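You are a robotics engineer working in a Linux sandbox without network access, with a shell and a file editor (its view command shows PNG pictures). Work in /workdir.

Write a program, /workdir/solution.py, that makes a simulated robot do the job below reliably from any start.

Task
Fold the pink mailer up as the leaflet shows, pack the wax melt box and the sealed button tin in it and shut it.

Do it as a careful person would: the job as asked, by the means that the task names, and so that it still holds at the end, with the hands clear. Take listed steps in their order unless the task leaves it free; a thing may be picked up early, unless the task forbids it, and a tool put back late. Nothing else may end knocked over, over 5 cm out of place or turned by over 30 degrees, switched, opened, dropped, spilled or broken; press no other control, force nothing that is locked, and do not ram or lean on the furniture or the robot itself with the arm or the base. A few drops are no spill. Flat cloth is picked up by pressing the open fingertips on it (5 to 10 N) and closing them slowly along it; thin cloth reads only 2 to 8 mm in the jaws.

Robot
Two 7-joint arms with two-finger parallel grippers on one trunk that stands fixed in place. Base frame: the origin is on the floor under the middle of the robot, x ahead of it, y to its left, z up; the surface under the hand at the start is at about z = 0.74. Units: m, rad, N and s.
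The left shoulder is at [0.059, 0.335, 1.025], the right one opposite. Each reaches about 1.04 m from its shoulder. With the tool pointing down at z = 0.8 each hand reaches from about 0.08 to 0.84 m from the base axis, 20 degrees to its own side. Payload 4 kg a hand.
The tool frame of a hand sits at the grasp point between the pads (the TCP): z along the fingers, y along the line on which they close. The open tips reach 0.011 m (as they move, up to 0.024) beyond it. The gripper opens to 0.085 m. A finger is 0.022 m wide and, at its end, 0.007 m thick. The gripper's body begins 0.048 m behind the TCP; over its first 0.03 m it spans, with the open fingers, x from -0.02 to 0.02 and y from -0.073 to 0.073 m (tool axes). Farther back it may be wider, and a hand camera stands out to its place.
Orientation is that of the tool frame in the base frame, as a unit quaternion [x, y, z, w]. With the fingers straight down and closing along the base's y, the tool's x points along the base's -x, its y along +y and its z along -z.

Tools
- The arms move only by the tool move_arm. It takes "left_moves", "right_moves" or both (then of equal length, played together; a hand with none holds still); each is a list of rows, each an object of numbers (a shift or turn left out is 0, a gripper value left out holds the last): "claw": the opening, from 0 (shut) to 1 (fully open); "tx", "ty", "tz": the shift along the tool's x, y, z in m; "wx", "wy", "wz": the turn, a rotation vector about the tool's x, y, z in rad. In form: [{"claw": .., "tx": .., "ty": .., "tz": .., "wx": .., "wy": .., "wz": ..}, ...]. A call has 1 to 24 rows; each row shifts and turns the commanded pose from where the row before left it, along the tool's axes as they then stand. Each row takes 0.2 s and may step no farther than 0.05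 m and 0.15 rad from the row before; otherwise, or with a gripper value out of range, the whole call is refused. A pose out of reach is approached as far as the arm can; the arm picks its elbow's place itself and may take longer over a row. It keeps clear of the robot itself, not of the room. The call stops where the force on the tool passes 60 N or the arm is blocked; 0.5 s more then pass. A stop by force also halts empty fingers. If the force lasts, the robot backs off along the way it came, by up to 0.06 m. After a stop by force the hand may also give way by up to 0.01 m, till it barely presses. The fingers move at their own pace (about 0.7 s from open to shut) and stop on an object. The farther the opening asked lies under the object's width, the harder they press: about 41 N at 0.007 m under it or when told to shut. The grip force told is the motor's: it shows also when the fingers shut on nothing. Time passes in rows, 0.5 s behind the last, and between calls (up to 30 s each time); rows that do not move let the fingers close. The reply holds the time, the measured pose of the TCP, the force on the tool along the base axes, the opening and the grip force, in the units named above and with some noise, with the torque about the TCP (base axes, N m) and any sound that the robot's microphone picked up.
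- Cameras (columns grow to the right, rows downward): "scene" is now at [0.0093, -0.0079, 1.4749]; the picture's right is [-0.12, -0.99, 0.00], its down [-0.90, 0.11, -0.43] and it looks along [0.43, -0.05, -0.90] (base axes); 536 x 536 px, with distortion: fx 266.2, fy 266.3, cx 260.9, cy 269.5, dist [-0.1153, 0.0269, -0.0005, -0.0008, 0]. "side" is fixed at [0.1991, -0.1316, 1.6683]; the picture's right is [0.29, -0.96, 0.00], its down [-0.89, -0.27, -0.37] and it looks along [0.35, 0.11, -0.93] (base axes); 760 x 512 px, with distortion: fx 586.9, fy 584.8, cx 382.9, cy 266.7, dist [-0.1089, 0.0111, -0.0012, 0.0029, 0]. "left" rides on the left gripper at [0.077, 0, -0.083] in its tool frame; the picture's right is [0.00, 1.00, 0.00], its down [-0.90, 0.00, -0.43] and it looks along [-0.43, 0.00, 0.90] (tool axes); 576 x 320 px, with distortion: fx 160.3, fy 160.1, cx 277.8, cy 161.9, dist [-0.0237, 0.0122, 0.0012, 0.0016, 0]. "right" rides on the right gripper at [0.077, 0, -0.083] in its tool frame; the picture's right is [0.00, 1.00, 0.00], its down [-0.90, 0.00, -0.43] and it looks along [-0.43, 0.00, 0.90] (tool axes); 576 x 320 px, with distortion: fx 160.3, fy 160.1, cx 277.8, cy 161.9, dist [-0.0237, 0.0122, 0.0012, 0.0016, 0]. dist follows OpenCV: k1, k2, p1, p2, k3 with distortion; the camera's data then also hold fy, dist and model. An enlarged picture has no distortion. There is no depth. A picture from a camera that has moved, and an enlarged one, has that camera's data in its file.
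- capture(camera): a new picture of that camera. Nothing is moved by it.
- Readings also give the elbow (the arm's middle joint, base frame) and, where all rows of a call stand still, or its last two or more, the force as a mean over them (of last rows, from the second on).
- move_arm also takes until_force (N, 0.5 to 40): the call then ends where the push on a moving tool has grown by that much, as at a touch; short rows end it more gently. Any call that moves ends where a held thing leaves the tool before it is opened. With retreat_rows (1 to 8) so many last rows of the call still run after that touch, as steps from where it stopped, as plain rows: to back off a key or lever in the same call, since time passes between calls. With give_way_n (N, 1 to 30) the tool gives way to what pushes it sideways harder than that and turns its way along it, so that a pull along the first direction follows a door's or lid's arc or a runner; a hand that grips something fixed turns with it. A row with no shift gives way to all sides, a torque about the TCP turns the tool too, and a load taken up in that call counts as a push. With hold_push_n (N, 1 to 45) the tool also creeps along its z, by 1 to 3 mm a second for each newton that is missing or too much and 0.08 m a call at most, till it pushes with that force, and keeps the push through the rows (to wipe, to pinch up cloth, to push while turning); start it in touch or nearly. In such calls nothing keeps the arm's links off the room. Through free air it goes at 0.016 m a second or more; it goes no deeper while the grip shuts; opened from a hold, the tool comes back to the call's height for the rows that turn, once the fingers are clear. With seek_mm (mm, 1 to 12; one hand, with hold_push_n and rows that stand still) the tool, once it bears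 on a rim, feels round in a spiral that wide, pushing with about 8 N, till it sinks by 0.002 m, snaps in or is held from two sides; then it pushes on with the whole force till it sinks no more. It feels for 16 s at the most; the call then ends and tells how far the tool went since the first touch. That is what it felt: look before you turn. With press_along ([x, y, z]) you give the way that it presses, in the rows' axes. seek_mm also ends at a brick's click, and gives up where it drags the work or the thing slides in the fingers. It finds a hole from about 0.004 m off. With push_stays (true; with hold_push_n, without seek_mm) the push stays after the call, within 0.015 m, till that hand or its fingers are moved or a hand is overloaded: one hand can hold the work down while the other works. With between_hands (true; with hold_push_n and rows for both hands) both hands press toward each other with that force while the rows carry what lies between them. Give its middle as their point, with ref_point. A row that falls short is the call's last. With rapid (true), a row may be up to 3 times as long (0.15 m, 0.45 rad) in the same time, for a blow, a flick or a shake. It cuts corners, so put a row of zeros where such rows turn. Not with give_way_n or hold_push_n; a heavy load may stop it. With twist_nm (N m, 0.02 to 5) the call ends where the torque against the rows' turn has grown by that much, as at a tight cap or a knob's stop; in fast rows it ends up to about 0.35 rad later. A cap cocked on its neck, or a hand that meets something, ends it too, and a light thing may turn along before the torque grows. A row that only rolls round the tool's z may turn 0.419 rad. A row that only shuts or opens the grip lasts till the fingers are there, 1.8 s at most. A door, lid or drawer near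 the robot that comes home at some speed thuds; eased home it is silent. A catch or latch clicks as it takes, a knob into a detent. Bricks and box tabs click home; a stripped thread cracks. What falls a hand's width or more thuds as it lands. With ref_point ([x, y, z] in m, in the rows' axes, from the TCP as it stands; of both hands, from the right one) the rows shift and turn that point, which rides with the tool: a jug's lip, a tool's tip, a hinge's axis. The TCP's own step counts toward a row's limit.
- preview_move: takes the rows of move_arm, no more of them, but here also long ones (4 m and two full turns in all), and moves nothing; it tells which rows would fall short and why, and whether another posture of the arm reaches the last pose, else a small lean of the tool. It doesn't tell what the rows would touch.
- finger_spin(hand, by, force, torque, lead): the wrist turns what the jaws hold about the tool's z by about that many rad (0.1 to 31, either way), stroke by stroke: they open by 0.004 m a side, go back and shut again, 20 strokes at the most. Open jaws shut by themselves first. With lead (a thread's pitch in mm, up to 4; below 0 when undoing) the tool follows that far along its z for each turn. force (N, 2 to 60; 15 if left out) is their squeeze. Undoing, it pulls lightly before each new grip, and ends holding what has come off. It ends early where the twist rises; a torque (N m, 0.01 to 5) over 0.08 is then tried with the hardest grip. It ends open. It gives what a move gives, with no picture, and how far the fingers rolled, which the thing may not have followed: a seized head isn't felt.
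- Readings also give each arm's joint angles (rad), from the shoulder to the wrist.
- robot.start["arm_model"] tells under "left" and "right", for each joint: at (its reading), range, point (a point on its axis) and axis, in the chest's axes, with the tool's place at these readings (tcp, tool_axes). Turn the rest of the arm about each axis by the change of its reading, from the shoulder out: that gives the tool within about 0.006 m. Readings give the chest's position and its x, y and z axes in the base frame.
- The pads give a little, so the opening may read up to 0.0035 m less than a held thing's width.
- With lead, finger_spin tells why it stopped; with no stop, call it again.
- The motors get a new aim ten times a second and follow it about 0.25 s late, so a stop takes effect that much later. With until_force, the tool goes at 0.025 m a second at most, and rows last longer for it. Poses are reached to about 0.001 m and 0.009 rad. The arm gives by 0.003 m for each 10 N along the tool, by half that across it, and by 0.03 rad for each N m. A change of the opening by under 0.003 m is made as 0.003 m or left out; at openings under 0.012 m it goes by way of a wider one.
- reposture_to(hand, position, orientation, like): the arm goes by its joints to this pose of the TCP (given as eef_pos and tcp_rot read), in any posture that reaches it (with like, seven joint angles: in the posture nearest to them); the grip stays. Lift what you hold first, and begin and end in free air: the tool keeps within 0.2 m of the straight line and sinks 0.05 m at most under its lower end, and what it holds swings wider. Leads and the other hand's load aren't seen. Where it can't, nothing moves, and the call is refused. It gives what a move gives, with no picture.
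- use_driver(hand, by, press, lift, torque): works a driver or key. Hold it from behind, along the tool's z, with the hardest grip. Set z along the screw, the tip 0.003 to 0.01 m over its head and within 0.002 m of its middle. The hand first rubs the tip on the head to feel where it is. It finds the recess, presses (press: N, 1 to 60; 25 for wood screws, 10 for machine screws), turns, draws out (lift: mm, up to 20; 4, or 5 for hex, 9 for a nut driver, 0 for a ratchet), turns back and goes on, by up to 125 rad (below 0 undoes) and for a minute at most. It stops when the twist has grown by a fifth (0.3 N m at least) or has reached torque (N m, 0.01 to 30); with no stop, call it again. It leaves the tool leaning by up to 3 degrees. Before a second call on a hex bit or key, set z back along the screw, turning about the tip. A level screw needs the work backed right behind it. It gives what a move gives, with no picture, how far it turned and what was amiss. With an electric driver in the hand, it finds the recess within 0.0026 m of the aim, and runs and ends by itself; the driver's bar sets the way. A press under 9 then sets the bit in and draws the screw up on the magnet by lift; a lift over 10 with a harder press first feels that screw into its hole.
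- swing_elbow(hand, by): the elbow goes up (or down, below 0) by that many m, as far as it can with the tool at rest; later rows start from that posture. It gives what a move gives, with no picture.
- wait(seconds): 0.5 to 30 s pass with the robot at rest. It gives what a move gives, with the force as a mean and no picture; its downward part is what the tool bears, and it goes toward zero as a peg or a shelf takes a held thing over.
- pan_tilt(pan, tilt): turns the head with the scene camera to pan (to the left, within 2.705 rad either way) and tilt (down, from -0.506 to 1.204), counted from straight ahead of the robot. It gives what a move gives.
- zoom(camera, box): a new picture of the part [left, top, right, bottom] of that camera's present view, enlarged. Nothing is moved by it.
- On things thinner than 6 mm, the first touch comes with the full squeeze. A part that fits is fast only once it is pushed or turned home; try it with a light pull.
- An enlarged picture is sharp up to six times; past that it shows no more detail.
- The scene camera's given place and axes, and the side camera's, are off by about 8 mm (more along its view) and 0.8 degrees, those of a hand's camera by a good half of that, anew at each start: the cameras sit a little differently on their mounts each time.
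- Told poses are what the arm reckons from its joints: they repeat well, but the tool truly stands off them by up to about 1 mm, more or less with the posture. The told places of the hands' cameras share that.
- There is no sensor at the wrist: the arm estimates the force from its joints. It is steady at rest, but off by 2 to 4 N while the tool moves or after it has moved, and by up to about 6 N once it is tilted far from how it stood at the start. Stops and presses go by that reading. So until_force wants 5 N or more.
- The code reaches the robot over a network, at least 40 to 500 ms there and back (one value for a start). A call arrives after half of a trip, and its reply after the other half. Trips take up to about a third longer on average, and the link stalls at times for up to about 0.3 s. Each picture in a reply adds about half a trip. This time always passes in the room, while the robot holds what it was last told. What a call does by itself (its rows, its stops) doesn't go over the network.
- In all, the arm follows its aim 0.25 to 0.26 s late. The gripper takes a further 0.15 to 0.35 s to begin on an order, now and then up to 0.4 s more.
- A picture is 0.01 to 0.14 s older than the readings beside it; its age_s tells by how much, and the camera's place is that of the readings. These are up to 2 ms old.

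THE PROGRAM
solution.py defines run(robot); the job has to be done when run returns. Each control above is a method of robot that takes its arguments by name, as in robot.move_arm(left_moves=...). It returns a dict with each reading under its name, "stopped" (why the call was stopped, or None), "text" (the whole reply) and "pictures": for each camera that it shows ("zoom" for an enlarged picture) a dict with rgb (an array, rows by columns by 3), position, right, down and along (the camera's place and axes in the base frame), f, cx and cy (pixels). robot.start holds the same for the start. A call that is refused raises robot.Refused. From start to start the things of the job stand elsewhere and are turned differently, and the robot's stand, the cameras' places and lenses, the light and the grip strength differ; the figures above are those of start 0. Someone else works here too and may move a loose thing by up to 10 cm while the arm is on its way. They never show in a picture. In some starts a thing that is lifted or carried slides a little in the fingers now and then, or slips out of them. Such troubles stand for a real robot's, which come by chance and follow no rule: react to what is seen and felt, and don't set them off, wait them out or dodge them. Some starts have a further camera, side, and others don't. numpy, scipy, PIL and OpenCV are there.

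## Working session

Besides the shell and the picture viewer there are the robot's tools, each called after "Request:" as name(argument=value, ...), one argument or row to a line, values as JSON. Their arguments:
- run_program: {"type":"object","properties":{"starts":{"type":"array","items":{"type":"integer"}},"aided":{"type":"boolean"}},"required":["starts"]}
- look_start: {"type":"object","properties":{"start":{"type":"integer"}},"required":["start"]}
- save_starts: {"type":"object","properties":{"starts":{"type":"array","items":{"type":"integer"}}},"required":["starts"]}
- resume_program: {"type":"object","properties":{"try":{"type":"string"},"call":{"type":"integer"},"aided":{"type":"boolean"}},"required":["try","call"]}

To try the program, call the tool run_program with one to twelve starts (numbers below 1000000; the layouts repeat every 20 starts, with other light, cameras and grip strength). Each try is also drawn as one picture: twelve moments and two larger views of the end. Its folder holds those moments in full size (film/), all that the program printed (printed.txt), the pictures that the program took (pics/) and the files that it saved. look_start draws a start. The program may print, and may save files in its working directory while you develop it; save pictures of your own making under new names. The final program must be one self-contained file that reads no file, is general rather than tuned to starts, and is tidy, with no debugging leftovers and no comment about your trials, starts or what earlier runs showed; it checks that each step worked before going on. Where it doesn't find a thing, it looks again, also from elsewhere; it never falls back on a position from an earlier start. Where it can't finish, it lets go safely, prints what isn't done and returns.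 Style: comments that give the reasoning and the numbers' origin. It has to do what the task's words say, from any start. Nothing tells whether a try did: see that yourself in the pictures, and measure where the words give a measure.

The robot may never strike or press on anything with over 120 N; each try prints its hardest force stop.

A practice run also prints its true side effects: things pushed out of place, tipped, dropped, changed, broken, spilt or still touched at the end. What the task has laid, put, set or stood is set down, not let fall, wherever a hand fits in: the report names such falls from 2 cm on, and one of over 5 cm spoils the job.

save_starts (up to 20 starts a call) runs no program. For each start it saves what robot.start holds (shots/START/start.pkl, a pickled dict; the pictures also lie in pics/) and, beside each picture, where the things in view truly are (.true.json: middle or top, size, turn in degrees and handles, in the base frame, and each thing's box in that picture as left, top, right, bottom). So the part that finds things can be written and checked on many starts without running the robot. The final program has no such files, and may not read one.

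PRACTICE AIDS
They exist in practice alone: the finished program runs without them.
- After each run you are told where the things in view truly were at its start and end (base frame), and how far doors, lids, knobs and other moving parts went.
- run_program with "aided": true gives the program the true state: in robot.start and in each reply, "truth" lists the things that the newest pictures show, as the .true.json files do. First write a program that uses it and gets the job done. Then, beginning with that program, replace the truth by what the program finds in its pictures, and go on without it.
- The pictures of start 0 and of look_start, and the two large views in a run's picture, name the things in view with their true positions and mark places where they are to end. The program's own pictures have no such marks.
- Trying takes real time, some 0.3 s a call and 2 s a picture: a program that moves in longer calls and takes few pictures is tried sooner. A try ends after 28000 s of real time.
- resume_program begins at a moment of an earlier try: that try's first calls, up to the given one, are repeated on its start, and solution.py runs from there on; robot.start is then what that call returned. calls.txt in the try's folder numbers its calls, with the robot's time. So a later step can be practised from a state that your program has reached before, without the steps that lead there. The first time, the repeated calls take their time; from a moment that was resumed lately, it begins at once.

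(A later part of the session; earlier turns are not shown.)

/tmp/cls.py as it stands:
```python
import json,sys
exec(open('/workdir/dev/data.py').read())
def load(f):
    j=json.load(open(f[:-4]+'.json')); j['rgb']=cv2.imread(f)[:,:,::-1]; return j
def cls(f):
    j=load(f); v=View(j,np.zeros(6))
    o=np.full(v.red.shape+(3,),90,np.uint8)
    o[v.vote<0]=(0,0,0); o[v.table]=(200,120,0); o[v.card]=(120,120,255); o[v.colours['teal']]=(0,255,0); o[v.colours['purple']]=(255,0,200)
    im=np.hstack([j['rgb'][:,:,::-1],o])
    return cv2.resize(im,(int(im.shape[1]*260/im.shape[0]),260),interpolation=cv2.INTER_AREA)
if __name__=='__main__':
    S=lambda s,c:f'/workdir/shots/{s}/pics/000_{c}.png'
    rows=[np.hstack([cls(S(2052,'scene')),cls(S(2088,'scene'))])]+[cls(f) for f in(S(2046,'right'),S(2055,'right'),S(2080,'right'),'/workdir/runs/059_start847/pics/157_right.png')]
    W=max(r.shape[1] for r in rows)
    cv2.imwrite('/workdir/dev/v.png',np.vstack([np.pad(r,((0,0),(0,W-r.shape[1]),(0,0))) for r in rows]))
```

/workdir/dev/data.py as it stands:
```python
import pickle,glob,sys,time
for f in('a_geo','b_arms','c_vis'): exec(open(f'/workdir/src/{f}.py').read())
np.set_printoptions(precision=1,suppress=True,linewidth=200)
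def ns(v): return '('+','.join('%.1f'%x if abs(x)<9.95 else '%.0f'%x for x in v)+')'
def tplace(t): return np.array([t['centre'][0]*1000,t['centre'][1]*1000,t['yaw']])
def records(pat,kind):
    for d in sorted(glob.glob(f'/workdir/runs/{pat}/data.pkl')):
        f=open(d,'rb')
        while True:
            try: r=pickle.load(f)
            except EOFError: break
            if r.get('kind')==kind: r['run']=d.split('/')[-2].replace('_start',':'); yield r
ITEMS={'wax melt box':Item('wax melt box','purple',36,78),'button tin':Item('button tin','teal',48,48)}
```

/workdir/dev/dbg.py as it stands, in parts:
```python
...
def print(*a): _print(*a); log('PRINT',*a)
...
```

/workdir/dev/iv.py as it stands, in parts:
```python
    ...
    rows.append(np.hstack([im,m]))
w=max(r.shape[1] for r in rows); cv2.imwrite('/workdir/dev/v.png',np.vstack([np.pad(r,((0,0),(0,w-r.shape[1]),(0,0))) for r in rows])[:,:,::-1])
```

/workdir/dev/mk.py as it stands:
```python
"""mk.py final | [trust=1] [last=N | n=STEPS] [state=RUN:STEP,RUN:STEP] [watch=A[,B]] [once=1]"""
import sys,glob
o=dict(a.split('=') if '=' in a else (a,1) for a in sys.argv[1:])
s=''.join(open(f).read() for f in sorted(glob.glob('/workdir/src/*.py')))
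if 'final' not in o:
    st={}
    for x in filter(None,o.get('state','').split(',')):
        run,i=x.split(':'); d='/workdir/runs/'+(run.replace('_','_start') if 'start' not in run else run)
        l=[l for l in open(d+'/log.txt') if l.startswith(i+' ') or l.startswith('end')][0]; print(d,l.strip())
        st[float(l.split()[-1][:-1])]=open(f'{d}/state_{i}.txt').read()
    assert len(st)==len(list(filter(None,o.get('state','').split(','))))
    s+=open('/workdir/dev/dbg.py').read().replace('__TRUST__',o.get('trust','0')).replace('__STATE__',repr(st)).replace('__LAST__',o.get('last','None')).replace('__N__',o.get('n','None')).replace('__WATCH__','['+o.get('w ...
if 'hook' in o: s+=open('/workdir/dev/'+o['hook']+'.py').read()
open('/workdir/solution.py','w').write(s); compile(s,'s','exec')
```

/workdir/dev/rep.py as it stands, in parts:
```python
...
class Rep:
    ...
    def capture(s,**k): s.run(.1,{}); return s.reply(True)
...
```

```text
The mailer is folded, packed and shut.

start 2012: the program ran to its end; ended at 812 s after 328 calls; force stops 0; side effects: none; picture: runs/065_start2012/film.png
truly, at the start (base frame, m): pink mailer middle [0.364, -0.053, 0.741], turned -56.0 degrees; wax melt box middle [0.627, 0.231, 0.748], turned 97.0 degrees; pink mailer inside top [0.367, -0.051, 0.743], turned -56.0 degrees; sealed button tin middle [0.611, -0.244, 0.748], turned -10.0 degrees; pink mailer left lid wing middle [0.445, 0.128, 0.741], turned to 0.0 degrees (shut 90.0, open 0.0); pink mailer tuck flap middle [0.57, 0.084, 0.741], turned to -0.0 degrees (shut 90.0, open 0.0); pink mailer lid middle [0.504, 0.04, 0.741], turned to -0.0 degrees (shut 90.0, open 0.0); pink mailer left back ear middle [0.371, 0.087, 0.741], turned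 to 0.0 degrees (shut 90.0, open 0.0); corrugated card layer middle [0.545, 0.362, 0.754], turned -90.0 degrees; blue daisy blotter middle [0.462, 0.362, 0.754], turned -90.0 degrees; pink mailer back wall middle [0.435, -0.006, 0.741], turned to -0.0 degrees (shut 90.0, open 0.0); ribbed drying rack middle [0.421, 0.362, 0.746], turned -90.0 degrees; corrugated card layer middle [0.379, 0.362, 0.754], turned -90.0 degrees; pink mailer right inner wall middle [0.473, -0.217, 0.741], turned to 0.0 degrees (shut 90.0, open 0.0); pink mailer right lid wing middle [0.563, -0.048, 0.741], turned to 0.0 degrees (shut 90.0, open 0.0); pink mailer right wall top middle [0.454, -0.188, 0.741], turned to 0.0 degrees (shut 90.0, open 0.0)
truly, at the end (base frame, m): pink mailer middle [0.456, 0.001, 0.741], turned -91.0 degrees; wax melt box middle [0.457, 0.041, 0.751], turned 0.0 degrees; pink mailer inside top [0.46, 0.001, 0.743], turned -91.0 degrees; sealed button tin middle [0.454, -0.019, 0.751], turned 9.0 degrees; corrugated card layer middle [0.379, 0.362, 0.754], turned -90.0 degrees; ribbed drying rack middle [0.421, 0.362, 0.746], turned -90.0 degrees; blue daisy blotter middle [0.462, 0.362, 0.754], turned -90.0 degrees; pink viola blotter middle [0.296, 0.362, 0.754], turned -90.0 degrees; corrugated card layer middle [0.545, 0.362, 0.754], turned -90.0 degrees; brass wing nut middle [0.548, 0.498, 0.757], turned -90.0 degrees; flower press base middle [0.442, 0.57, 0.772], turned -90.0 degrees; steel washer middle [0.548, 0.545, 0.756], turned -90.0 degrees; brass v letter middle [0.54, -0.577, 0.754], turned -90.0 degrees; pink mailer left wall top middle [0.457, 0.091, 0.806], turned to 92.9 degrees (shut 90.0, open 0.0); pink mailer right wall top middle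 [0.455, -0.09, 0.806], turned to 92.8 degrees (shut 90.0, open 0.0); hardware block middle [0.548, 0.57, 0.747], turned -90.0 degrees
truly, parts that move: pink mailer left lid wing turns from 90 (shut) to 0 (open) degrees: 0 at the start, 0 to 172 on the way, 92.2 at the end; pink mailer tuck flap turns from 90 (shut) to 0 (open) degrees: -0 at the start, -0.3 to 122.7 on the way, 88.2 at the end; pink mailer lid turns from 90 (shut) to 0 (open) degrees: -0 at the start, -59.1 to 91.4 on the way, 91.4 at the end; pink mailer left back ear turns from 90 (shut) to 0 (open) degrees: 0 at the start, -40.3 to 169.9 on the way, 89.5 at the end; pink mailer back wall turns from 90 (shut) to 0 (open) degrees: -0 at the start, -0.4 to 160.4 on the way, 91.2 at the end; pink mailer right inner wall turns from 90 (shut) to 0 (open) degrees: 0 at the start, 0 to 107.6 on the way, 86.6 at the end; pink mailer right lid wing turns from 90 (shut) to 0 (open) degrees: 0 at the start, -4.7 to 172 on the way, 91.7 at the end; pink mailer right wall top turns from 90 (shut) to 0 (open) degrees: 0 at the start, 0 to 99.5 on the way, 92.8 at the end
The mailer is folded, packed and shut.

start 2094: the program ran to its end; ended at 723 s after 319 calls; force stops 0; side effects: none; picture: runs/065_start2094/film.png
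truly, at the start (base frame, m): pink mailer middle [0.467, 0.028, 0.741], turned -98.0 degrees; wax melt box middle [0.659, 0.204, 0.748], turned 14.0 degrees; pink mailer inside top [0.471, 0.027, 0.743], turned -98.0 degrees; sealed button tin middle [0.675, -0.217, 0.748], turned 119.0 degrees; pink mailer right inner wall middle [0.442, -0.168, 0.741], turned to 0.0 degrees (shut 90.0, open 0.0); pink mailer right wall top middle [0.446, -0.133, 0.741], turned to 0.0 degrees (shut 90.0, open 0.0); pink mailer right back ear middle [0.535, -0.096, 0.741], turned to 0.0 degrees (shut 90.0, open 0.0); pink mailer left wall top middle [0.489, 0.188, 0.741], turned to 0.0 degrees (shut 90.0, open 0.0); pink mailer left outer wall middle [0.484, 0.152, 0.741], turned to -0.0 degrees (shut 90.0, open 0.0); pink mailer left inner wall middle [0.493, 0.223, 0.741], turned to 0.0 degrees (shut 90.0, open 0.0); pink mailer right outer wall middle [0.451, -0.097, 0.741], turned to -0.0 degrees (shut 90.0, open 0.0); pink mailer left back ear middle [0.565, 0.129, 0.741], turned to 0.0 degrees (shut 90.0, open 0.0); pink mailer right lid wing middle [0.62, -0.1, 0.741], turned to 0.0 degrees (shut 90.0, open 0.0); pink mailer left front ear middle [0.399, 0.151, 0.741], turned to -0.0 degrees (shut 90.0, open 0.0); pink mailer left lid wing middle [0.648, 0.11, 0.741], turned to 0.0 degrees (shut 90.0, open 0.0); pink mailer right front ear middle [0.37, -0.074, 0.741], turned to -0.0 degrees (shut 90.0, open 0.0)
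truly, at the end (base frame, m): pink mailer middle [0.453, 0.001, 0.741], turned -90.0 degrees; wax melt box middle [0.453, 0.041, 0.751], turned 0.0 degrees; pink mailer inside top [0.457, 0.001, 0.743], turned -90.0 degrees; sealed button tin middle [0.452, -0.019, 0.751], turned 138.0 degrees; pink viola blotter middle [0.396, 0.412, 0.754], turned -90.0 degrees; corrugated card layer middle [0.479, 0.412, 0.754], turned -90.0 degrees; ribbed drying rack middle [0.521, 0.412, 0.746], turned -90.0 degrees; blue daisy blotter middle [0.562, 0.412, 0.754], turned -90.0 degrees; pink mailer left wall top middle [0.452, 0.091, 0.806], turned to 92.0 degrees (shut 90.0, open 0.0); pink mailer right wall top middle [0.453, -0.089, 0.806], turned to 92.9 degrees (shut 90.0, open 0.0); corrugated card layer middle [0.645, 0.412, 0.754], turned -90.0 degrees; pink mailer left front ear middle [0.423, 0.091, 0.773], turned to 89.5 degrees (shut 90.0, open 0.0); pink mailer left outer wall middle [0.452, 0.095, 0.774], turned to 89.6 degrees (shut 90.0, open 0.0); pink mailer right front ear middle [0.423, -0.089, 0.773], turned to 89.5 degrees (shut 90.0, open 0.0); pink mailer right outer wall middle [0.453, -0.092, 0.774], turned to 89.6 degrees (shut 90.0, open 0.0); pink mailer left inner wall middle [0.452, 0.088, 0.774], turned to 87.3 degrees (shut 90.0, open 0.0)
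truly, parts that move: pink mailer right inner wall turns from 90 (shut) to 0 (open) degrees: 0 at the start, 0 to 109.2 on the way, 86.4 at the end; pink mailer right wall top turns from 90 (shut) to 0 (open) degrees: 0 at the start, 0 to 99.4 on the way, 92.9 at the end; pink mailer right back ear turns from 90 (shut) to 0 (open) degrees: 0 at the start, -72.7 to 169.4 on the way, 89.5 at the end; pink mailer left wall top turns from 90 (shut) to 0 (open) degrees: 0 at the start, 0 to 99.4 on the way, 92 at the end; pink mailer left outer wall turns from 90 (shut) to 0 (open) degrees: -0 at the start, -0.6 to 90.4 on the way, 89.6 at the end; pink mailer left inner wall turns from 90 (shut) to 0 (open) degrees: 0 at the start, 0 to 108.6 on the way, 87.3 at the end; pink mailer right outer wall turns from 90 (shut) to 0 (open) degrees: -0 at the start, -0 to 90.4 on the way, 89.6 at the end; pink mailer left back ear turns from 90 (shut) to 0 (open) degrees: 0 at the start, -40.4 to 165.7 on the way, 89.5 at the end
The mailer is folded, packed and shut.

start 2032: the program ran to its end; ended at 795 s after 352 calls; force stops 0; side effects: none; picture: runs/065_start2032/film.png
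truly, at the start (base frame, m): pink mailer middle [0.364, -0.053, 0.741], turned -56.0 degrees; wax melt box middle [0.627, 0.231, 0.748], turned 97.0 degrees; pink mailer inside top [0.367, -0.051, 0.743], turned -56.0 degrees; sealed button tin middle [0.611, -0.244, 0.748], turned -10.0 degrees; pink mailer right inner wall middle [0.473, -0.217, 0.741], turned to 0.0 degrees (shut 90.0, open 0.0); pink mailer right wall top middle [0.454, -0.188, 0.741], turned to 0.0 degrees (shut 90.0, open 0.0); pink mailer left lid wing middle [0.445, 0.128, 0.741], turned to 0.0 degrees (shut 90.0, open 0.0); pink mailer right outer wall middle [0.434, -0.158, 0.741], turned to -0.0 degrees (shut 90.0, open 0.0); pink mailer right front ear middle [0.357, -0.194, 0.741], turned to -0.0 degrees (shut 90.0, open 0.0); pink mailer left back ear middle [0.371, 0.087, 0.741], turned to 0.0 degrees (shut 90.0, open 0.0); pink mailer lid middle [0.504, 0.04, 0.741], turned to -0.0 degrees (shut 90.0, open 0.0); pink mailer back wall middle [0.435, -0.006, 0.741], turned to -0.0 degrees (shut 90.0, open 0.0); pink mailer tuck flap middle [0.57, 0.084, 0.741], turned to -0.0 degrees (shut 90.0, open 0.0); pink mailer right back ear middle [0.496, -0.101, 0.741], turned to 0.0 degrees (shut 90.0, open 0.0); pink mailer left outer wall middle [0.294, 0.052, 0.741], turned to -0.0 degrees (shut 90.0, open 0.0); pink mailer left wall top middle [0.274, 0.081, 0.741], turned to 0.0 degrees (shut 90.0, open 0.0)
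truly, at the end (base frame, m): pink mailer middle [0.455, 0.001, 0.741], turned -90.0 degrees; wax melt box middle [0.454, 0.043, 0.751], turned 0.0 degrees; pink mailer inside top [0.459, 0.001, 0.743], turned -90.0 degrees; sealed button tin middle [0.453, -0.02, 0.751], turned 8.0 degrees; corrugated card layer middle [0.379, 0.362, 0.754], turned -90.0 degrees; ribbed drying rack middle [0.421, 0.362, 0.746], turned -90.0 degrees; blue daisy blotter middle [0.462, 0.362, 0.754], turned -90.0 degrees; pink viola blotter middle [0.296, 0.362, 0.754], turned -90.0 degrees; corrugated card layer middle [0.545, 0.362, 0.754], turned -90.0 degrees; brass wing nut middle [0.548, 0.498, 0.757], turned -90.0 degrees; flower press base middle [0.442, 0.57, 0.772], turned -90.0 degrees; steel washer middle [0.548, 0.545, 0.756], turned -90.0 degrees; pink mailer left wall top middle [0.455, 0.092, 0.806], turned to 92.9 degrees (shut 90.0, open 0.0); brass v letter middle [0.54, -0.577, 0.754], turned -90.0 degrees; pink mailer right wall top middle [0.454, -0.089, 0.806], turned to 92.9 degrees (shut 90.0, open 0.0); hardware block middle [0.548, 0.57, 0.747], turned -90.0 degrees
truly, parts that move: pink mailer right inner wall turns from 90 (shut) to 0 (open) degrees: 0 at the start, 0 to 99.9 on the way, 86.5 at the end; pink mailer right wall top turns from 90 (shut) to 0 (open) degrees: 0 at the start, 0 to 99.2 on the way, 92.9 at the end; pink mailer left lid wing turns from 90 (shut) to 0 (open) degrees: 0 at the start, 0 to 172 on the way, 90.1 at the end; pink mailer right outer wall turns from 90 (shut) to 0 (open) degrees: -0 at the start, -1.1 to 90.4 on the way, 89.6 at the end; pink mailer right front ear turns from 90 (shut) to 0 (open) degrees: -0 at the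 start, -5.3 to 167.1 on the way, 89.5 at the end; pink mailer left back ear turns from 90 (shut) to 0 (open) degrees: 0 at the start, -38.2 to 170.9 on the way, 89.5 at the end; pink mailer lid turns from 90 (shut) to 0 (open) degrees: -0 at the start, -58.2 to 91.4 on the way, 91.4 at the end; pink mailer back wall turns from 90 (shut) to 0 (open) degrees: -0 at the start, -0.5 to 159.6 on the way, 91.2 at the end
fold the right ears: an ear has not stayed in
The mailer is folded, packed and shut.
```

```bash
cd /workdir; cp solution.py dev/final_065.py; mkdir -p dev/src_065; cp src/*.py dev/src_065/; cat > dev/ends.py <<'E'
import sys,glob,cv2,numpy as np
ims=[]
for d in sum((sorted(glob.glob(f'/workdir/runs/{p}')) for p in sys.argv[1:]),[]):
    f=sorted(glob.glob(d+'/pics/*_right.png'))[-1]; g=sorted(glob.glob(d+'/pics/*_zoom.png'))[-1]
    a=cv2.imread(f)[10:230,150:430]; b=cv2.imread(g); h,w=b.shape[:2]; b=cv2.resize(b[h//4:h*9//10,w//4:w*3//4],(200,220),interpolation=cv2.INTER_AREA)
    im=np.hstack([a,b]); cv2.putText(im,d.split('start')[1],(4,18),0,.6,(0,0,255),2); ims.append(im)
while len(ims)%3: ims.append(ims[0]*0)
cv2.imwrite('/workdir/dev/v.png',np.vstack([np.hstack(ims[i:i+3]) for i in range(0,len(ims),3)]))
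E
python3 dev/ends.py '065_*' 059_start1251 && echo ok; grep -n "" runs/065_start2032/calls.txt | grep -n -i "zoom\|capture" | sed -n 20,40p | cut -c1-100
```

```text
ok
61:61:61 119.7 s zoom
62:62:62 120.1 s capture
67:67:67 140.6 s zoom
68:68:68 141.0 s capture
91:91:91 195.1 s zoom
92:92:92 195.5 s capture
105:105:105 225.3 s zoom
106:106:106 225.7 s capture
118:118:118 259.5 s zoom
119:119:119 260.0 s capture
131:131:131 286.8 s zoom
132:132:132 287.3 s capture
153:153:153 345.5 s zoom
154:154:154 346.0 s capture
184:184:184 437.2 s zoom
185:185:185 437.6 s capture
220:220:220 514.5 s zoom
221:221:221 515.0 s capture
229:229:229 537.0 s zoom
230:230:230 537.5 s zoom
232:232:232 542.5 s capture
```

View /workdir/dev/v.png

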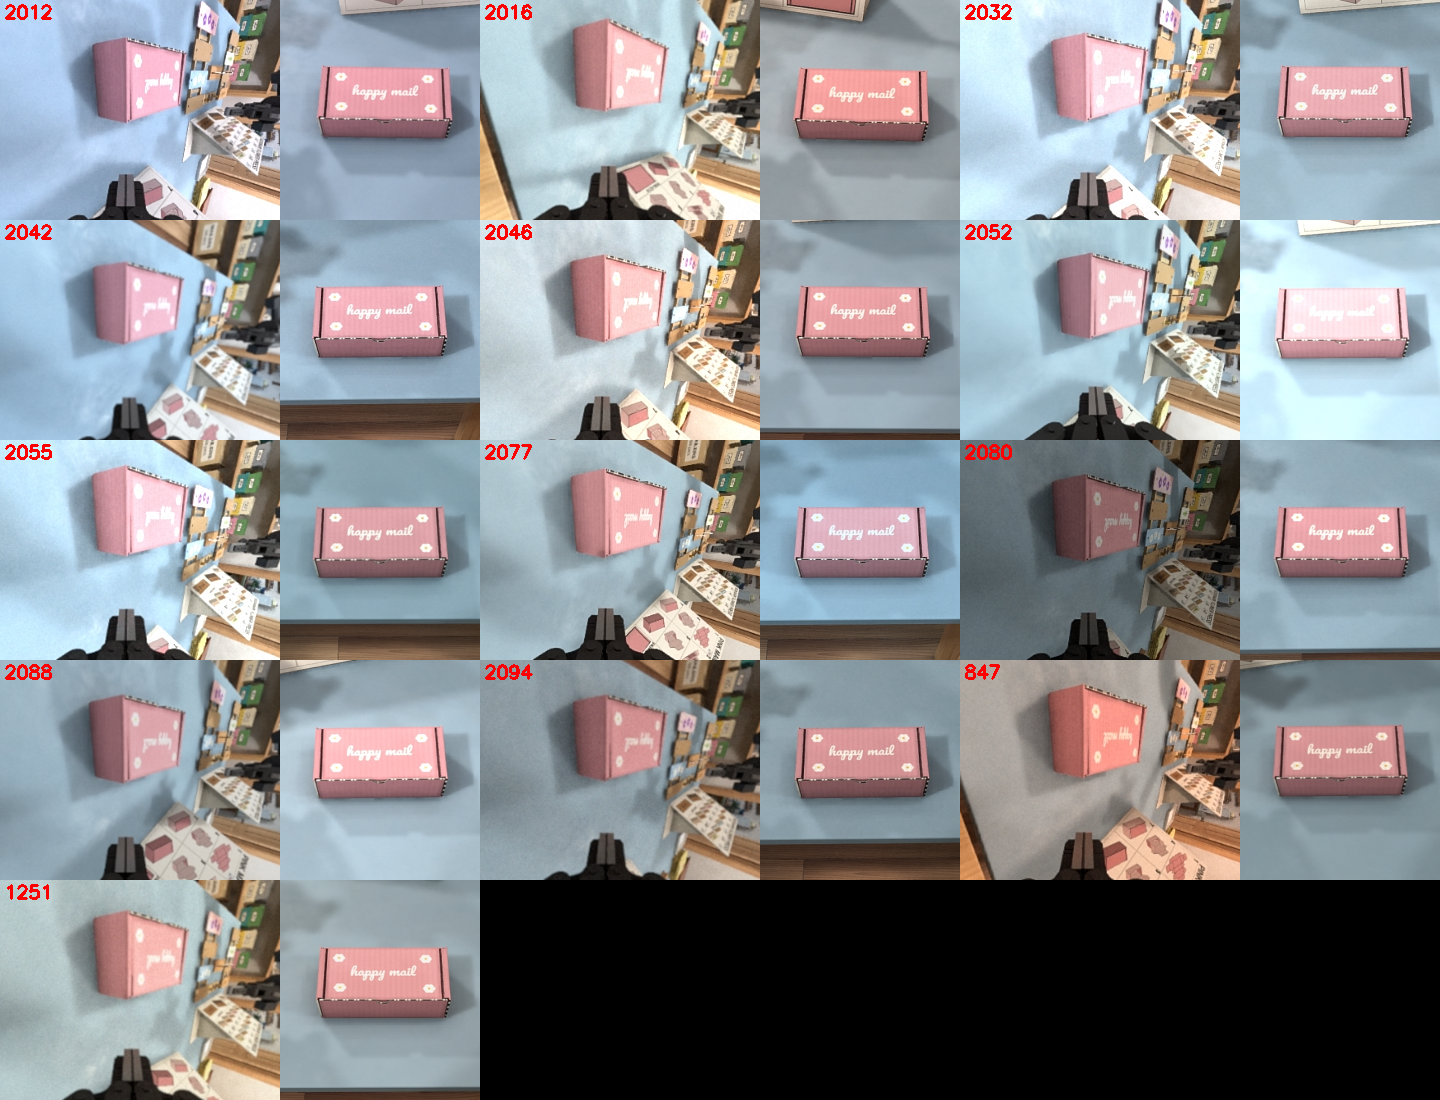

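```bash
cd /workdir; ls runs/065_start2032/pics/*.png | sed 's/.*\///' | tr '\n' ' '; echo; ls runs/059_start1251/pics/*.png | sed 's/.*\///' | tail -28| tr '\n' ' '
```

```text
000_left.png 000_right.png 000_scene.png 000_side.png 005_scene.png 006_zoom.png 008_right.png 011_right.png 013_right.png 019_left.png 022_left.png 024_left.png 029_zoom.png 030_zoom.png 031_zoom.png 032_zoom.png 035_zoom.png 041_zoom.png 043_zoom.png 049_zoom.png 056_zoom.png 057_left.png 058_right.png 078_zoom.png 079_left.png 086_zoom.png 087_left.png 115_zoom.png 116_right.png 131_zoom.png 132_right.png 146_zoom.png 147_left.png 161_zoom.png 162_right.png 186_zoom.png 187_left.png 221_zoom.png 222_left.png 260_zoom.png 261_right.png 270_zoom.png 271_zoom.png 273_left.png 275_left.png 285_zoom.png 286_left.png 287_left.png 295_zoom.png 296_left.png 297_left.png 301_zoom.png 302_zoom.png 304_right.png 306_right.png 317_zoom.png 318_right.png 319_right.png 323_zoom.png 324_left.png 332_zoom.png 333_right.png 350_zoom.png 351_right.png 370_zoom.png 371_left.png 394_zoom.png 396_right.png 397_left.png 
253_zoom.png 254_zoom.png 256_left.png 258_left.png 269_zoom.png 270_left.png 271_left.png 278_zoom.png 279_left.png 280_left.png 285_zoom.png 286_zoom.png 288_right.png 290_right.png 300_zoom.png 301_right.png 302_right.png 307_zoom.png 308_left.png 316_zoom.png 317_right.png 333_zoom.png 334_right.png 354_zoom.png 355_left.png 379_zoom.png 380_right.png 381_left.png 
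```

```bash
cd /workdir; cat > /tmp/m.py <<'E'
import sys; sys.path.insert(0,'/tmp')
from cls import *
P='/workdir/runs/065_start2032/pics/'
R=lambda f:cv2.resize(cv2.imread(f),None,fx=260/cv2.imread(f).shape[0],fy=260/cv2.imread(f).shape[0],interpolation=cv2.INTER_AREA)[:260]
rows=[np.hstack([cls(P+'132_right.png'),R(P+'131_zoom.png')]),np.hstack([cls(P+'162_right.png'),R(P+'161_zoom.png')]),np.hstack([R('/workdir/runs/059_start1251/pics/302_right.png'),R(P+'116_right.png'),R(P+'146_zoom.png')])]
W=max(r.shape[1] for r in rows)
cv2.imwrite('/workdir/dev/v.png',np.vstack([np.pad(r,((0,0),(0,W-r.shape[1]),(0,0))) for r in rows]))
E
python3 /tmp/m.py && echo ok
```

```text
ok
```

View /workdir/dev/v.png

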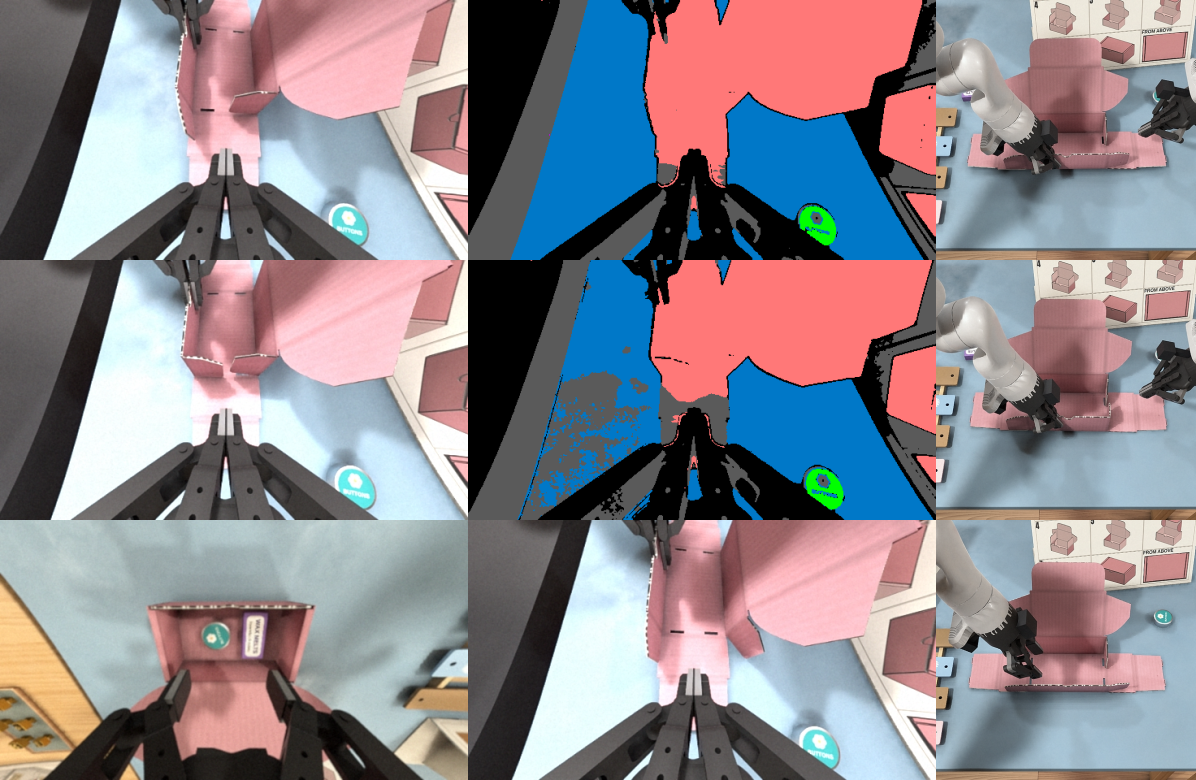

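```bash
cd /workdir; sed -n 92,132p runs/065_start2032/calls.txt | cut -c1-220; ls runs/065_start2032 runs/065_start2032/film
```

```text
92 195.5 s capture
93 198.1 s move_arm
94 200.8 s reposture_to
95 203.7 s move_arm
96 205.6 s move_arm
97 207.6 s move_arm
98 211.2 s move_arm
99 213.0 s move_arm
100 215.0 s move_arm
101 216.1 s move_arm
102 219.3 s move_arm
103 221.5 s move_arm
104 225.0 s move_arm
105 225.3 s zoom
106 225.7 s capture
107 228.7 s move_arm
108 230.0 s move_arm
109 231.4 s move_arm
110 232.7 s move_arm
111 233.9 s move_arm
112 235.4 s move_arm
113 238.5 s move_arm
114 241.3 s reposture_to
115 251.3 s reposture_to
116 256.9 s move_arm
117 259.3 s move_arm
118 259.5 s zoom
119 260.0 s capture
120 261.5 s move_arm
121 263.3 s move_arm
122 264.2 s move_arm
123 267.2 s move_arm
124 272.4 s move_arm
125 274.3 s move_arm
126 276.2 s move_arm
127 277.4 s move_arm
128 280.6 s move_arm
129 282.9 s move_arm
130 286.5 s move_arm
131 286.8 s zoom
132 287.3 s capture
runs/065_start2032:
calls.txt
film
film.png
pics
printed.txt
solution.py

runs/065_start2032/film:
00_0s.png
01_22s.png
02_63s.png
03_91s.png
04_119s.png
05_183s.png
06_231s.png
07_339s.png
08_433s.png
09_537s.png
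10_746s.png
11_795s.png
```

```bash
cd /workdir; cat > solution.py <<'E'
def run(robot):
    r=robot.start
    for k in('right_eef_pos','right_tcp_rot','right_ft_force','left_eef_pos','left_ft_force','left_opening','stopped'): print(k,r.get(k))
    print(r['text'][:300])
    for r in(robot.zoom(camera='scene',box=[200,170,340,310]),robot.capture(camera='right'),robot.capture(camera='left')):
        print([(t['name'][12:],t.get('now'),t.get('centre')) for t in r['truth'] if 'ear' in t['name'] or 'right outer' in t['name'] or t['name']=='pink mailer' or 'front wall' in t['name']])
E
```

```text
(no output)
```

Request:
resume_program(
  try="065_start2032",
  call=102,
  aided=true,
)

```text
start 2032: the program ran to its end; ended at 221 s after 3 calls; force stops 0; side effects: order box front is still touched; order box right front ear is still touched; picture: runs/066_start2032/film.png
truly, at the start (base frame, m): pink mailer middle [0.364, -0.053, 0.741], turned -56.0 degrees; wax melt box middle [0.627, 0.231, 0.748], turned 97.0 degrees; pink mailer inside top [0.367, -0.051, 0.743], turned -56.0 degrees; sealed button tin middle [0.611, -0.244, 0.748], turned -10.0 degrees; pink mailer right inner wall middle [0.473, -0.217, 0.741], turned to 0.0 degrees (shut 90.0, open 0.0); pink mailer right wall top middle [0.454, -0.188, 0.741], turned to 0.0 degrees (shut 90.0, open 0.0); pink mailer left lid wing middle [0.445, 0.128, 0.741], turned to 0.0 degrees (shut 90.0, open 0.0); pink mailer right outer wall middle [0.434, -0.158, 0.741], turned to -0.0 degrees (shut 90.0, open 0.0); pink mailer right front ear middle [0.357, -0.194, 0.741], turned to -0.0 degrees (shut 90.0, open 0.0); pink mailer left back ear middle [0.371, 0.087, 0.741],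 turned to 0.0 degrees (shut 90.0, open 0.0); pink mailer lid middle [0.504, 0.04, 0.741], turned to -0.0 degrees (shut 90.0, open 0.0); pink mailer back wall middle [0.435, -0.006, 0.741], turned to -0.0 degrees (shut 90.0, open 0.0); pink mailer tuck flap middle [0.57, 0.084, 0.741], turned to -0.0 degrees (shut 90.0, open 0.0); pink mailer right back ear middle [0.496, -0.101, 0.741], turned to 0.0 degrees (shut 90.0, open 0.0); pink mailer left outer wall middle [0.294, 0.052, 0.741], turned to -0.0 degrees (shut 90.0, open 0.0); pink mailer left wall top middle [0.274, 0.081, 0.741], turned to 0.0 degrees (shut 90.0, open 0.0)
truly, at the end (base frame, m): pink mailer middle [0.466, 0.021, 0.748], turned -75.0 degrees; wax melt box middle [0.627, 0.231, 0.748], turned 97.0 degrees; pink mailer inside top [0.47, 0.022, 0.749], turned -75.0 degrees; sealed button tin middle [0.611, -0.244, 0.748], turned -10.0 degrees; pink mailer front wall middle [0.418, 0.008, 0.785], turned to 87.3 degrees (shut 90.0, open 0.0); pink mailer right front ear middle [0.449, -0.101, 0.784], turned to 3.2 degrees (shut 90.0, open 0.0); pink mailer left front ear middle [0.388, 0.117, 0.784], turned to -0.9 degrees (shut 90.0, open 0.0); pink mailer right outer wall middle [0.5, -0.1, 0.747], turned to 0.2 degrees (shut 90.0, open 0.0); pink mailer right back ear middle [0.525, -0.056, 0.777], turned to 89.4 degrees (shut 90.0, open 0.0); pink mailer right wall top middle [0.509, -0.135, 0.748], turned to -0.0 degrees (shut 90.0, open 0.0); pink mailer back wall middle [0.523, 0.037, 0.774], turned to 84.3 degrees (shut 90.0, open 0.0); pink mailer left outer wall middle [0.433, 0.143, 0.748], turned to 0.1 degrees (shut 90.0, open 0.0); pink mailer right inner wall middle [0.519,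 -0.169, 0.748], turned to 0.0 degrees (shut 90.0, open 0.0); pink mailer left back ear middle [0.506, 0.145, 0.77], turned to -33.7 degrees (shut 90.0, open 0.0); pink mailer left wall top middle [0.424, 0.177, 0.748], turned to 1.1 degrees (shut 90.0, open 0.0); pink mailer lid middle [0.562, 0.047, 0.844], turned to -28.5 degrees (shut 90.0, open 0.0)
truly, parts that move: pink mailer right inner wall turns from 90 (shut) to 0 (open) degrees: 0 at the start, 0 to 0 on the way, 0 at the end; pink mailer right wall top turns from 90 (shut) to 0 (open) degrees: 0 at the start, 0 to 0 on the way, -0 at the end; pink mailer left lid wing turns from 90 (shut) to 0 (open) degrees: 0 at the start, 0 to 1.4 on the way, 1.3 at the end; pink mailer right outer wall turns from 90 (shut) to 0 (open) degrees: -0 at the start, -0 to 0.4 on the way, 0.2 at the end; pink mailer right front ear turns from 90 (shut) to 0 (open) degrees: -0 at the start, -5.3 to 3.2 on the way, 3.2 at the end; pink mailer left back ear turns from 90 (shut) to 0 (open) degrees: 0 at the start, -38.2 to 1.4 on the way, -33.7 at the end; pink mailer lid turns from 90 (shut) to 0 (open) degrees: -0 at the start, -58.2 to -0 on the way, -28.5 at the end; pink mailer back wall turns from 90 (shut) to 0 (open) degrees: -0 at the start, -0.5 to 159.6 on the way, 84.3 at the end
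right_eef_pos [0.4245, -0.073, 0.7699]
right_tcp_rot [-0.095, 0.903, 0.417, -0.047]
right_ft_force [-3.5, -8.5, -1.4]
left_eef_pos [0.4106, 0.0375, 0.7924]
left_ft_force [8.4, 9.9, 0.7]
left_opening 0.0086
stopped None
time_s: 219.3
left_eef_pos: [0.4106, 0.0375, 0.7924]
left_tcp_rot: [0.678, 0.704, -0.138, 0.158]
left_ft_force: [8.4, 9.9, 0.7]
left_mean force: [8.25, 9.92, 0.64]
left_torque: [0.23, -0.05, 0.84]
left_opening: 0.0086
left_finger_force: 28.5
left_joint angles: [0.15, 0.693, -0.424, 2.075, -0.456, 0.
[('', None, [0.466, 0.021, 0.748]), ('front wall', 87.3, [0.418, 0.008, 0.785]), ('right front ear', 3.2, [0.449, -0.101, 0.784]), ('left front ear', -0.9, [0.388, 0.117, 0.784]), ('right outer wall', 0.2, [0.5, -0.1, 0.747]), ('right back ear', 89.4, [0.525, -0.056, 0.777]), ('left back ear', -33.7, [0.506, 0.145, 0.77])]
[('', None, [0.466, 0.021, 0.748]), ('front wall', 87.3, [0.418, 0.008, 0.785]), ('right front ear', 3.2, [0.449, -0.101, 0.784]), ('left front ear', -0.9, [0.388, 0.117, 0.784]), ('right outer wall', 0.2, [0.5, -0.1, 0.747]), ('right back ear', 89.4, [0.525, -0.056, 0.777]), ('left back ear', -33.7, [0.506, 0.145, 0.77])]
[('', None, [0.466, 0.021, 0.748]), ('front wall', 87.3, [0.418, 0.008, 0.785]), ('right front ear', 3.2, [0.449, -0.101, 0.784]), ('left front ear', -0.9, [0.388, 0.117, 0.784]), ('right outer wall', 0.2, [0.5, -0.1, 0.747]), ('right back ear', 89.4, [0.525, -0.056, 0.777]), ('left back ear', -33.7, [0.506, 0.145, 0.77])]
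```

```bash
cd /workdir; python3 dev/mk.py final; cmp solution.py dev/final_065.py && echo restored; ls runs | tail -2
```

```text
restored
065_start847
066_start2032
```

```bash
cd /workdir; cat > /tmp/ear.py <<'E'
exec(open('/workdir/dev/data.py').read())
import collections
R=collections.defaultdict(list)
for r in records('057*','move'):
    if 'ears' in r['step']: R[r['run'],r['step']].append(r)
for (run,step),v in R.items():
    h='right' if 'right' in step else 'left'; o='left' if h=='right' else 'right'
    v=[r for r in v if h+'_moves' in r['args']][-10:]
    print(run,h[0],' '.join('%4.1f|%3.0f'%(r['w'][o]*1000,r['F'][h][0]) for r in v[1:9]))
E
python3 /tmp/ear.py; sed -n 1,200p dev/dbg.py | grep -n -i "watch" | head; ls runs/066_start2032/pics
```

```text
8:WATCH = __WATCH__
32:                if WATCH and STEP[0] and WATCH[0]<=STEPN[0]<=WATCH[-1]:
130_zoom.json
130_zoom.png
131_right.json
131_right.png
132_left.json
132_left.pngTraceback (most recent call last):
  File "/tmp/ear.py", line 5, in <module>
    if 'ears' in r['step']: R[r['run'],r['step']].append(r)
       ^^^^^^^^^^^^^^^^^^^
TypeError: argument of type 'int' is not iterable
```

```bash
cd /workdir; sed -i "s/if 'ears' in r\['step'\]/if r['step'] in(4,5)/; s/if 'right' in step/if step==4/" /tmp/ear.py; python3 /tmp/ear.py; cat dev/dbg.py | cut -c1-260 | sed -n 9,100p; python3 -c "
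import cv2,numpy as np
P='/workdir/runs/066_start2032/pics/'
a=cv2.imread(P+'130_zoom.png');a=cv2.resize(a,(640,640),interpolation=cv2.INTER_AREA)
cv2.imwrite('/workdir/dev/v.png',np.hstack([a,np.vstack([cv2.imread(P+'131_right.png'),cv2.imread(P+'132_left.png')])]))"
```

```text
057:13 r  2.6|  0  3.3|  3  2.6| -1  2.6|  0  2.6|  1  3.3| -3  2.6|  2  2.6|  0
057:13 l  2.6| -0  3.3|  2  2.6| -1  2.6|  1  2.6|  0  3.3| -2  2.6|  1  2.6|  0
057:16 r  2.6| -1  3.3| -2  3.3| -2  2.6| -3  2.6| -2  3.3| -4  3.3| -1  2.6| -2
057:16 l  2.6| -2  3.3| -1  2.6| -2  2.6| -0  2.6| -2  3.3| -3  3.3| -1  2.6| -1
057:18 r  2.9| -2  2.9| -0  2.9| -2  2.9| -0  2.9| -2  3.2| -5  2.9| -2  2.9| -2
057:18 l  2.9| -0  3.2|  2  2.9| -1  2.9|  0  2.9|  0  3.2| -2  2.9|  1  2.9| -1
057:26 r  2.7| -1  3.2|  2  2.7|  0  2.7|  2  2.7|  1  3.2| -1  2.7|  2  2.7|  0
057:26 l  2.7|  2  2.7|  1  2.7| -1  2.7|  1  2.7|  1  2.7|  0  2.7|  1  2.7|  2
057:27 r  2.9|  1  2.9|  1  2.9| -1  2.9|  0  2.9|  2  3.2| -1  2.9|  2  2.9|  0
057:27 l  2.9|  1  2.9|  1  2.9| -1  2.9|  1  2.9|  0  2.9| -2  2.9|  2  2.9|  1
057:29 r  2.9| -2  2.9|  1  2.9| -2  2.9| -2  2.9| -1  2.9| -4  2.9| -0  2.9| -1
057:29 l  3.1| -1  3.1|  0  2.9| -2  2.9| -1  2.9| -1  2.9| -3  2.9| -0  2.9| -1
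057:3 r  2.9|  1  2.9|  1  2.9| -1  2.9|  1  2.9|  1  3.2| -2  2.9|  1  2.9| -0
057:3 l  2.9|  0  3.2|  4  2.9| -0  2.9|  1  2.9|  2  3.2| -2  2.9|  4  2.9|  1
057:31 r  2.7| -0  3.2|  2  2.7| -1  2.7|  0  2.7|  1  3.2| -3  2.7|  0  2.7| -1
057:31 l  2.7|  1  2.7|  2  2.7|  0  2.7|  1  2.7|  2  3.2| -1  2.7|  3  2.7|  0
057:34 r  3.2| -0  3.2|  2  2.9| -0  2.9|  2  2.9|  2  3.2| -2  3.2|  2  2.9|  1
057:34 l  3.2| -1  3.2|  1  2.9| -2  2.9| -0  2.9| -2  3.2| -3  3.2|  0  2.9| -1
057:37 r  2.7|  0  3.2|  1  2.7|  0  2.7|  0  2.7|  0  3.2| -1  2.7|  0  2.7|  0
057:37 l  2.7| -1  3.2|  0  2.7| -2  2.7| -0  2.7|  0  2.7| -1  2.7|  1  2.7|  1
057:5 r  2.7| -4  3.1| -1  3.1| -3  2.7| -2  2.7| -3  3.1| -4  3.1| -0  2.7| -1
057:5 l  3.1| -1  3.1| -3  2.7| -4  2.7| -1  2.7| -3  3.1| -4  3.1| -2  2.7| -2
057:8 r  2.9|  0  3.2|  0  2.9| -2  2.9| -0  2.9|  0  3.2| -2  3.2|  1  2.9|  0
057:8 l  2.9| -0  3.2|  0  2.9| -1  2.9|  0  2.9| -1  3.2| -2  3.2|  0  2.9| -0
NS = __N__
TRIES = __TRIES__
def ns(v): return '('+','.join('%.1f'%x if abs(x)<9.95 else '%.0f'%x for x in v)+')'
def log(*a): open('log.txt','a').write(' '.join(map(str,a))+'\n')
def key(n): return n.replace('pink mailer ','').replace('wall top','top').replace(' wall','').replace('lid wing','wing').replace('tuck ','').replace('sealed ','')
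def short(k): return k.replace('right ','R').replace('left ','L').replace('front ear','fe').replace('back ear','be')
class Proxy:
    def __init__(s,r): s.r=r; s.start=r.start; s.Refused=r.Refused; s.n=0; s.truth={}; s.fresh={}; s.t=s.t0=0; s.q={h:r.start[h+'_joint angles'] for h in('left','right')}
    def __getattr__(s,name):
        f=getattr(s.r,name)
        def call(**k):
            r=f(**k); s.n+=1; s.t=r.get('time_s',s.t)
            if name=='reposture_to' and np.abs(np.subtract(r[k['hand']+'_joint angles'],k['like'])).max()>.15: log(f'   {s.n}> reposture {k["hand"]} {s.t-s.t0:.0f}s got',ns(r[k['hand']+'_joint angles']),r['stopped'])
            s.t0=s.t
            if name=='move_arm': pickle.dump(dict(kind='move',call=s.n,step=STEPN[0],args=k,q0=s.q,q1={h:r[h+'_joint angles'] for h in('left','right')},stop=r['stopped'],short='out of reach' in r['text'],t=s.t,F={h:r[h+'_ft_force'] for h in('left','right')},w=
            if 'left_joint angles' in r: s.q={h:r[h+'_joint angles'] for h in('left','right')}
            if name in('capture','zoom'):
                T={key(t['name']):t for t in r.get('truth') or []}; s.truth.update(T); s.fresh.update(T)
            elif name=='move_arm':
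                x=[l for l in r['text'].split('\n') if 'out of reach' in l or l.startswith('heard')]
                if any('out of reach' in l for l in x): x+=[h[0]+ns(r[h+'_joint angles']) for h in('left','right') if h+' hand out of reach' in r['text']]
                if r['stopped']: x.append(r['stopped'][:90])
                x+=[f"{h[0]}F{ns(r[h+'_ft_force'])}" for h in('left','right') if np.linalg.norm(r[h+'_ft_force'])>42]
                if WATCH and STEP[0] and WATCH[0]<=STEPN[0]<=WATCH[-1]:
                    try: c=s.r.capture(camera='side')
                    except s.Refused: c=s.r.zoom(camera='scene',box=[150,150,380,340])
                    s.n+=1; T={key(t['name']):t for t in c.get('truth') or []}; im=list(c['pictures'].values())[0]['rgb']
                    if im.shape[1]==760: im=im[60:400,150:650]
                    cv2.imwrite(f'w{s.n-1:03d}.jpg',im[:,:,::-1]); m=T.get('pink mailer'); F=inv(J[0].arms.frame)
                    log(f'   {s.n-1}w',*[f"{h[0]}{ns(apply(F,np.multiply(r[h+'_eef_pos'],1000)))}F{ns(F[:3,:3]@r[h+'_ft_force'])}w{r[h+'_opening']*1000:.1f} q{ns(r[h+'_joint angles'])}" for h in('left','right') if h+'_moves' in k],
                        'M'+ns([*apply(F,np.multiply(m['centre'],1000)),wrap(m['yaw']-J[0].place[2])]) if m else '',*[short(n)+'=%.0f'%t['now'] for n,t in sorted(T.items()) if 'now' in t and abs(t['now']-SEEN.get(n,0))>3 and not SEEN.update({n:t['now']})])
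                if x: log(f'   {s.n}>',' | '.join(x).replace('hand out of reach, approached as far as the arm can','SHORT').replace(' at its end (1 is at the shoulder)','')[:200])
            return r
        return call
_vi=View.__init__
def vinit(s,picture,error,limbs=()): _vi(s,picture,error,limbs); s.args=(picture,error.copy(),limbs); VIEWS.append(s)
VIEWS=[]; View.__init__=vinit
def tplace(t): return np.array([t['centre'][0]*1000,t['centre'][1]*1000,t['yaw']])
def dump(kind,**k):
    pickle.dump(dict(kind=kind,call=P.n,truth=dict(P.truth),fresh=list(P.fresh),**k),open('data.pkl','ab'))
_measure=Job.measure
def measure(s,hands=(),**ranges):
    P.fresh={}; VIEWS.clear(); before=(s.place.copy(),dict(s.folds)); err=None; out=False
    try: out=_measure(s,hands,**ranges)
    except Failed as e: err=e
    if P.truth:
        if ranges and TRUST:
            try: P.capture(camera='side')
            except P.Refused: pass
        dump('measure',views=[v.args for v in VIEWS],before=before,ranges=ranges,holder=s.holder,step=STEP[0])
        t=tplace(P.truth['pink mailer']); d=s.place-t; d[2]=wrap(d[2]); bad=('pink mailer' in P.fresh) and (np.abs(d)>(4,4,2.5)).any()
        o=[f"{short(k)}={s.folds[k]:.0f}/{P.truth[k]['now']:.0f}"+'?'*(k not in P.fresh) for k in ranges if k in P.truth]
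        o+=[f"[{short(k)} {v['now']:.0f}]" for k,v in sorted(P.fresh.items()) if 'now' in v and k not in ranges and abs(v['now']-s.folds.get(k,0))>9]
        if 'lid' in P.fresh and 'lid' not in ranges and 'lid' in s.folds: o.append(f"lid{P.truth['lid']['now']:.0f}")
        log(f'  {P.n} M{ns(s.place)} err{ns(d)}'+'!'*int(bad),*o,'MOVED'*int(out),err or '')
        if TRUST:
            if bad or err: s.set_place(s.place-d); err=None
            for k in ranges:
                if k in P.fresh and abs(s.folds[k]-P.truth[k]['now'])>5: s.folds[k]=P.truth[k]['now']
    else: log(f'  {P.n} M{ns(s.place)}',*[f"{short(k)}={s.folds[k]:.0f}" for k in ranges],'MOVED'*int(out),err or '')
    if err: raise err
    return out
Job.measure=measure
_find=Item.find
def find(s,view,centre,reach,floor=0):
    f=_find(s,view,centre,reach,floor)
    if s.name in P.truth:
        t=tplace(P.truth[s.name]); dump('item',view=view.args,name=s.name,args=(centre,reach,floor))
        log(f'  {P.n} {s.name[:3]} true{ns(t)} z{P.truth[s.name]["centre"][2]*1000-TABLE:.0f}',None if f is None else 'err'+ns([*(f-t)[:2],wrap((f-t)[2],-90,180)*(not s.is_round)]))
    else: log(f'  {P.n} {s.name[:3]}',None if f is None else ns(f))
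    return f
Item.find=find
for _n in('park','drag','slide','withdraw','push_aside','look_closer','nudge'):
    def _w(s,*a,_f=getattr(Job,_n),_n=_n):
        log(f'  {P.n} {_n}',ns(a[0][-1]) if _n=='drag' else ns(a[0]) if _n=='slide' else ''); return _f(s,*a)
    setattr(Job,_n,_w)
STEP=['']; STEPN=[0]; SEEN={}; J=[0]
def pack_state(j,i):
    d={k:v for k,v in j.__dict__.items() if k not in('robot','arms','wax','tin','room','whole_scene')}
    w={k:v for k,v in j.whole_scene.__dict__.items() if k in('origin','axes','focal','centre','lens')}
    return base64.b64encode(zlib.compress(pickle.dumps((i,P.n,d,{k:v for k,v in j.arms.__dict__.items() if k in('frame','command','claw')},j.wax.__dict__,j.tin.__dict__,{**j.room.__dict__,'distance':j.room.distance.round().astype('i2')},w)))).decode()
_print=print
def print(*a): _print(*a); log('PRINT',*a)
def run(robot):
    global P
    P=Proxy(robot); j=J[0]=Job(P); first=0
    if STATE:
        first,P.n,d,a,w,t,room,v=pickle.loads(zlib.decompress(base64.b64decode(STATE[min(STATE,key=lambda t:abs(t-robot.start['time_s']))]))); j.__dict__.update(d); j.arms.__dict__.update(a); j.wax.place=w['place']; j.tin.place=t['place']
        j.room=Room.__new__(Room); j.room.__dict__.update(room); j.whole_scene=View.__new__(View); j.whole_scene.__dict__.update(v,error=j.errors['scene'],red=np.zeros((536,536)))
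    for i,(title,step) in list(enumerate(j.steps()))[first:LAST if NS is None else first+NS]:
        STEP[0]=title; STEPN[0]=i; log(f'{i} {title} @{P.n} {P.t:.0f}s')
        if i: open(f'state_{i}.txt','w').write(pack_state(j,i))
```

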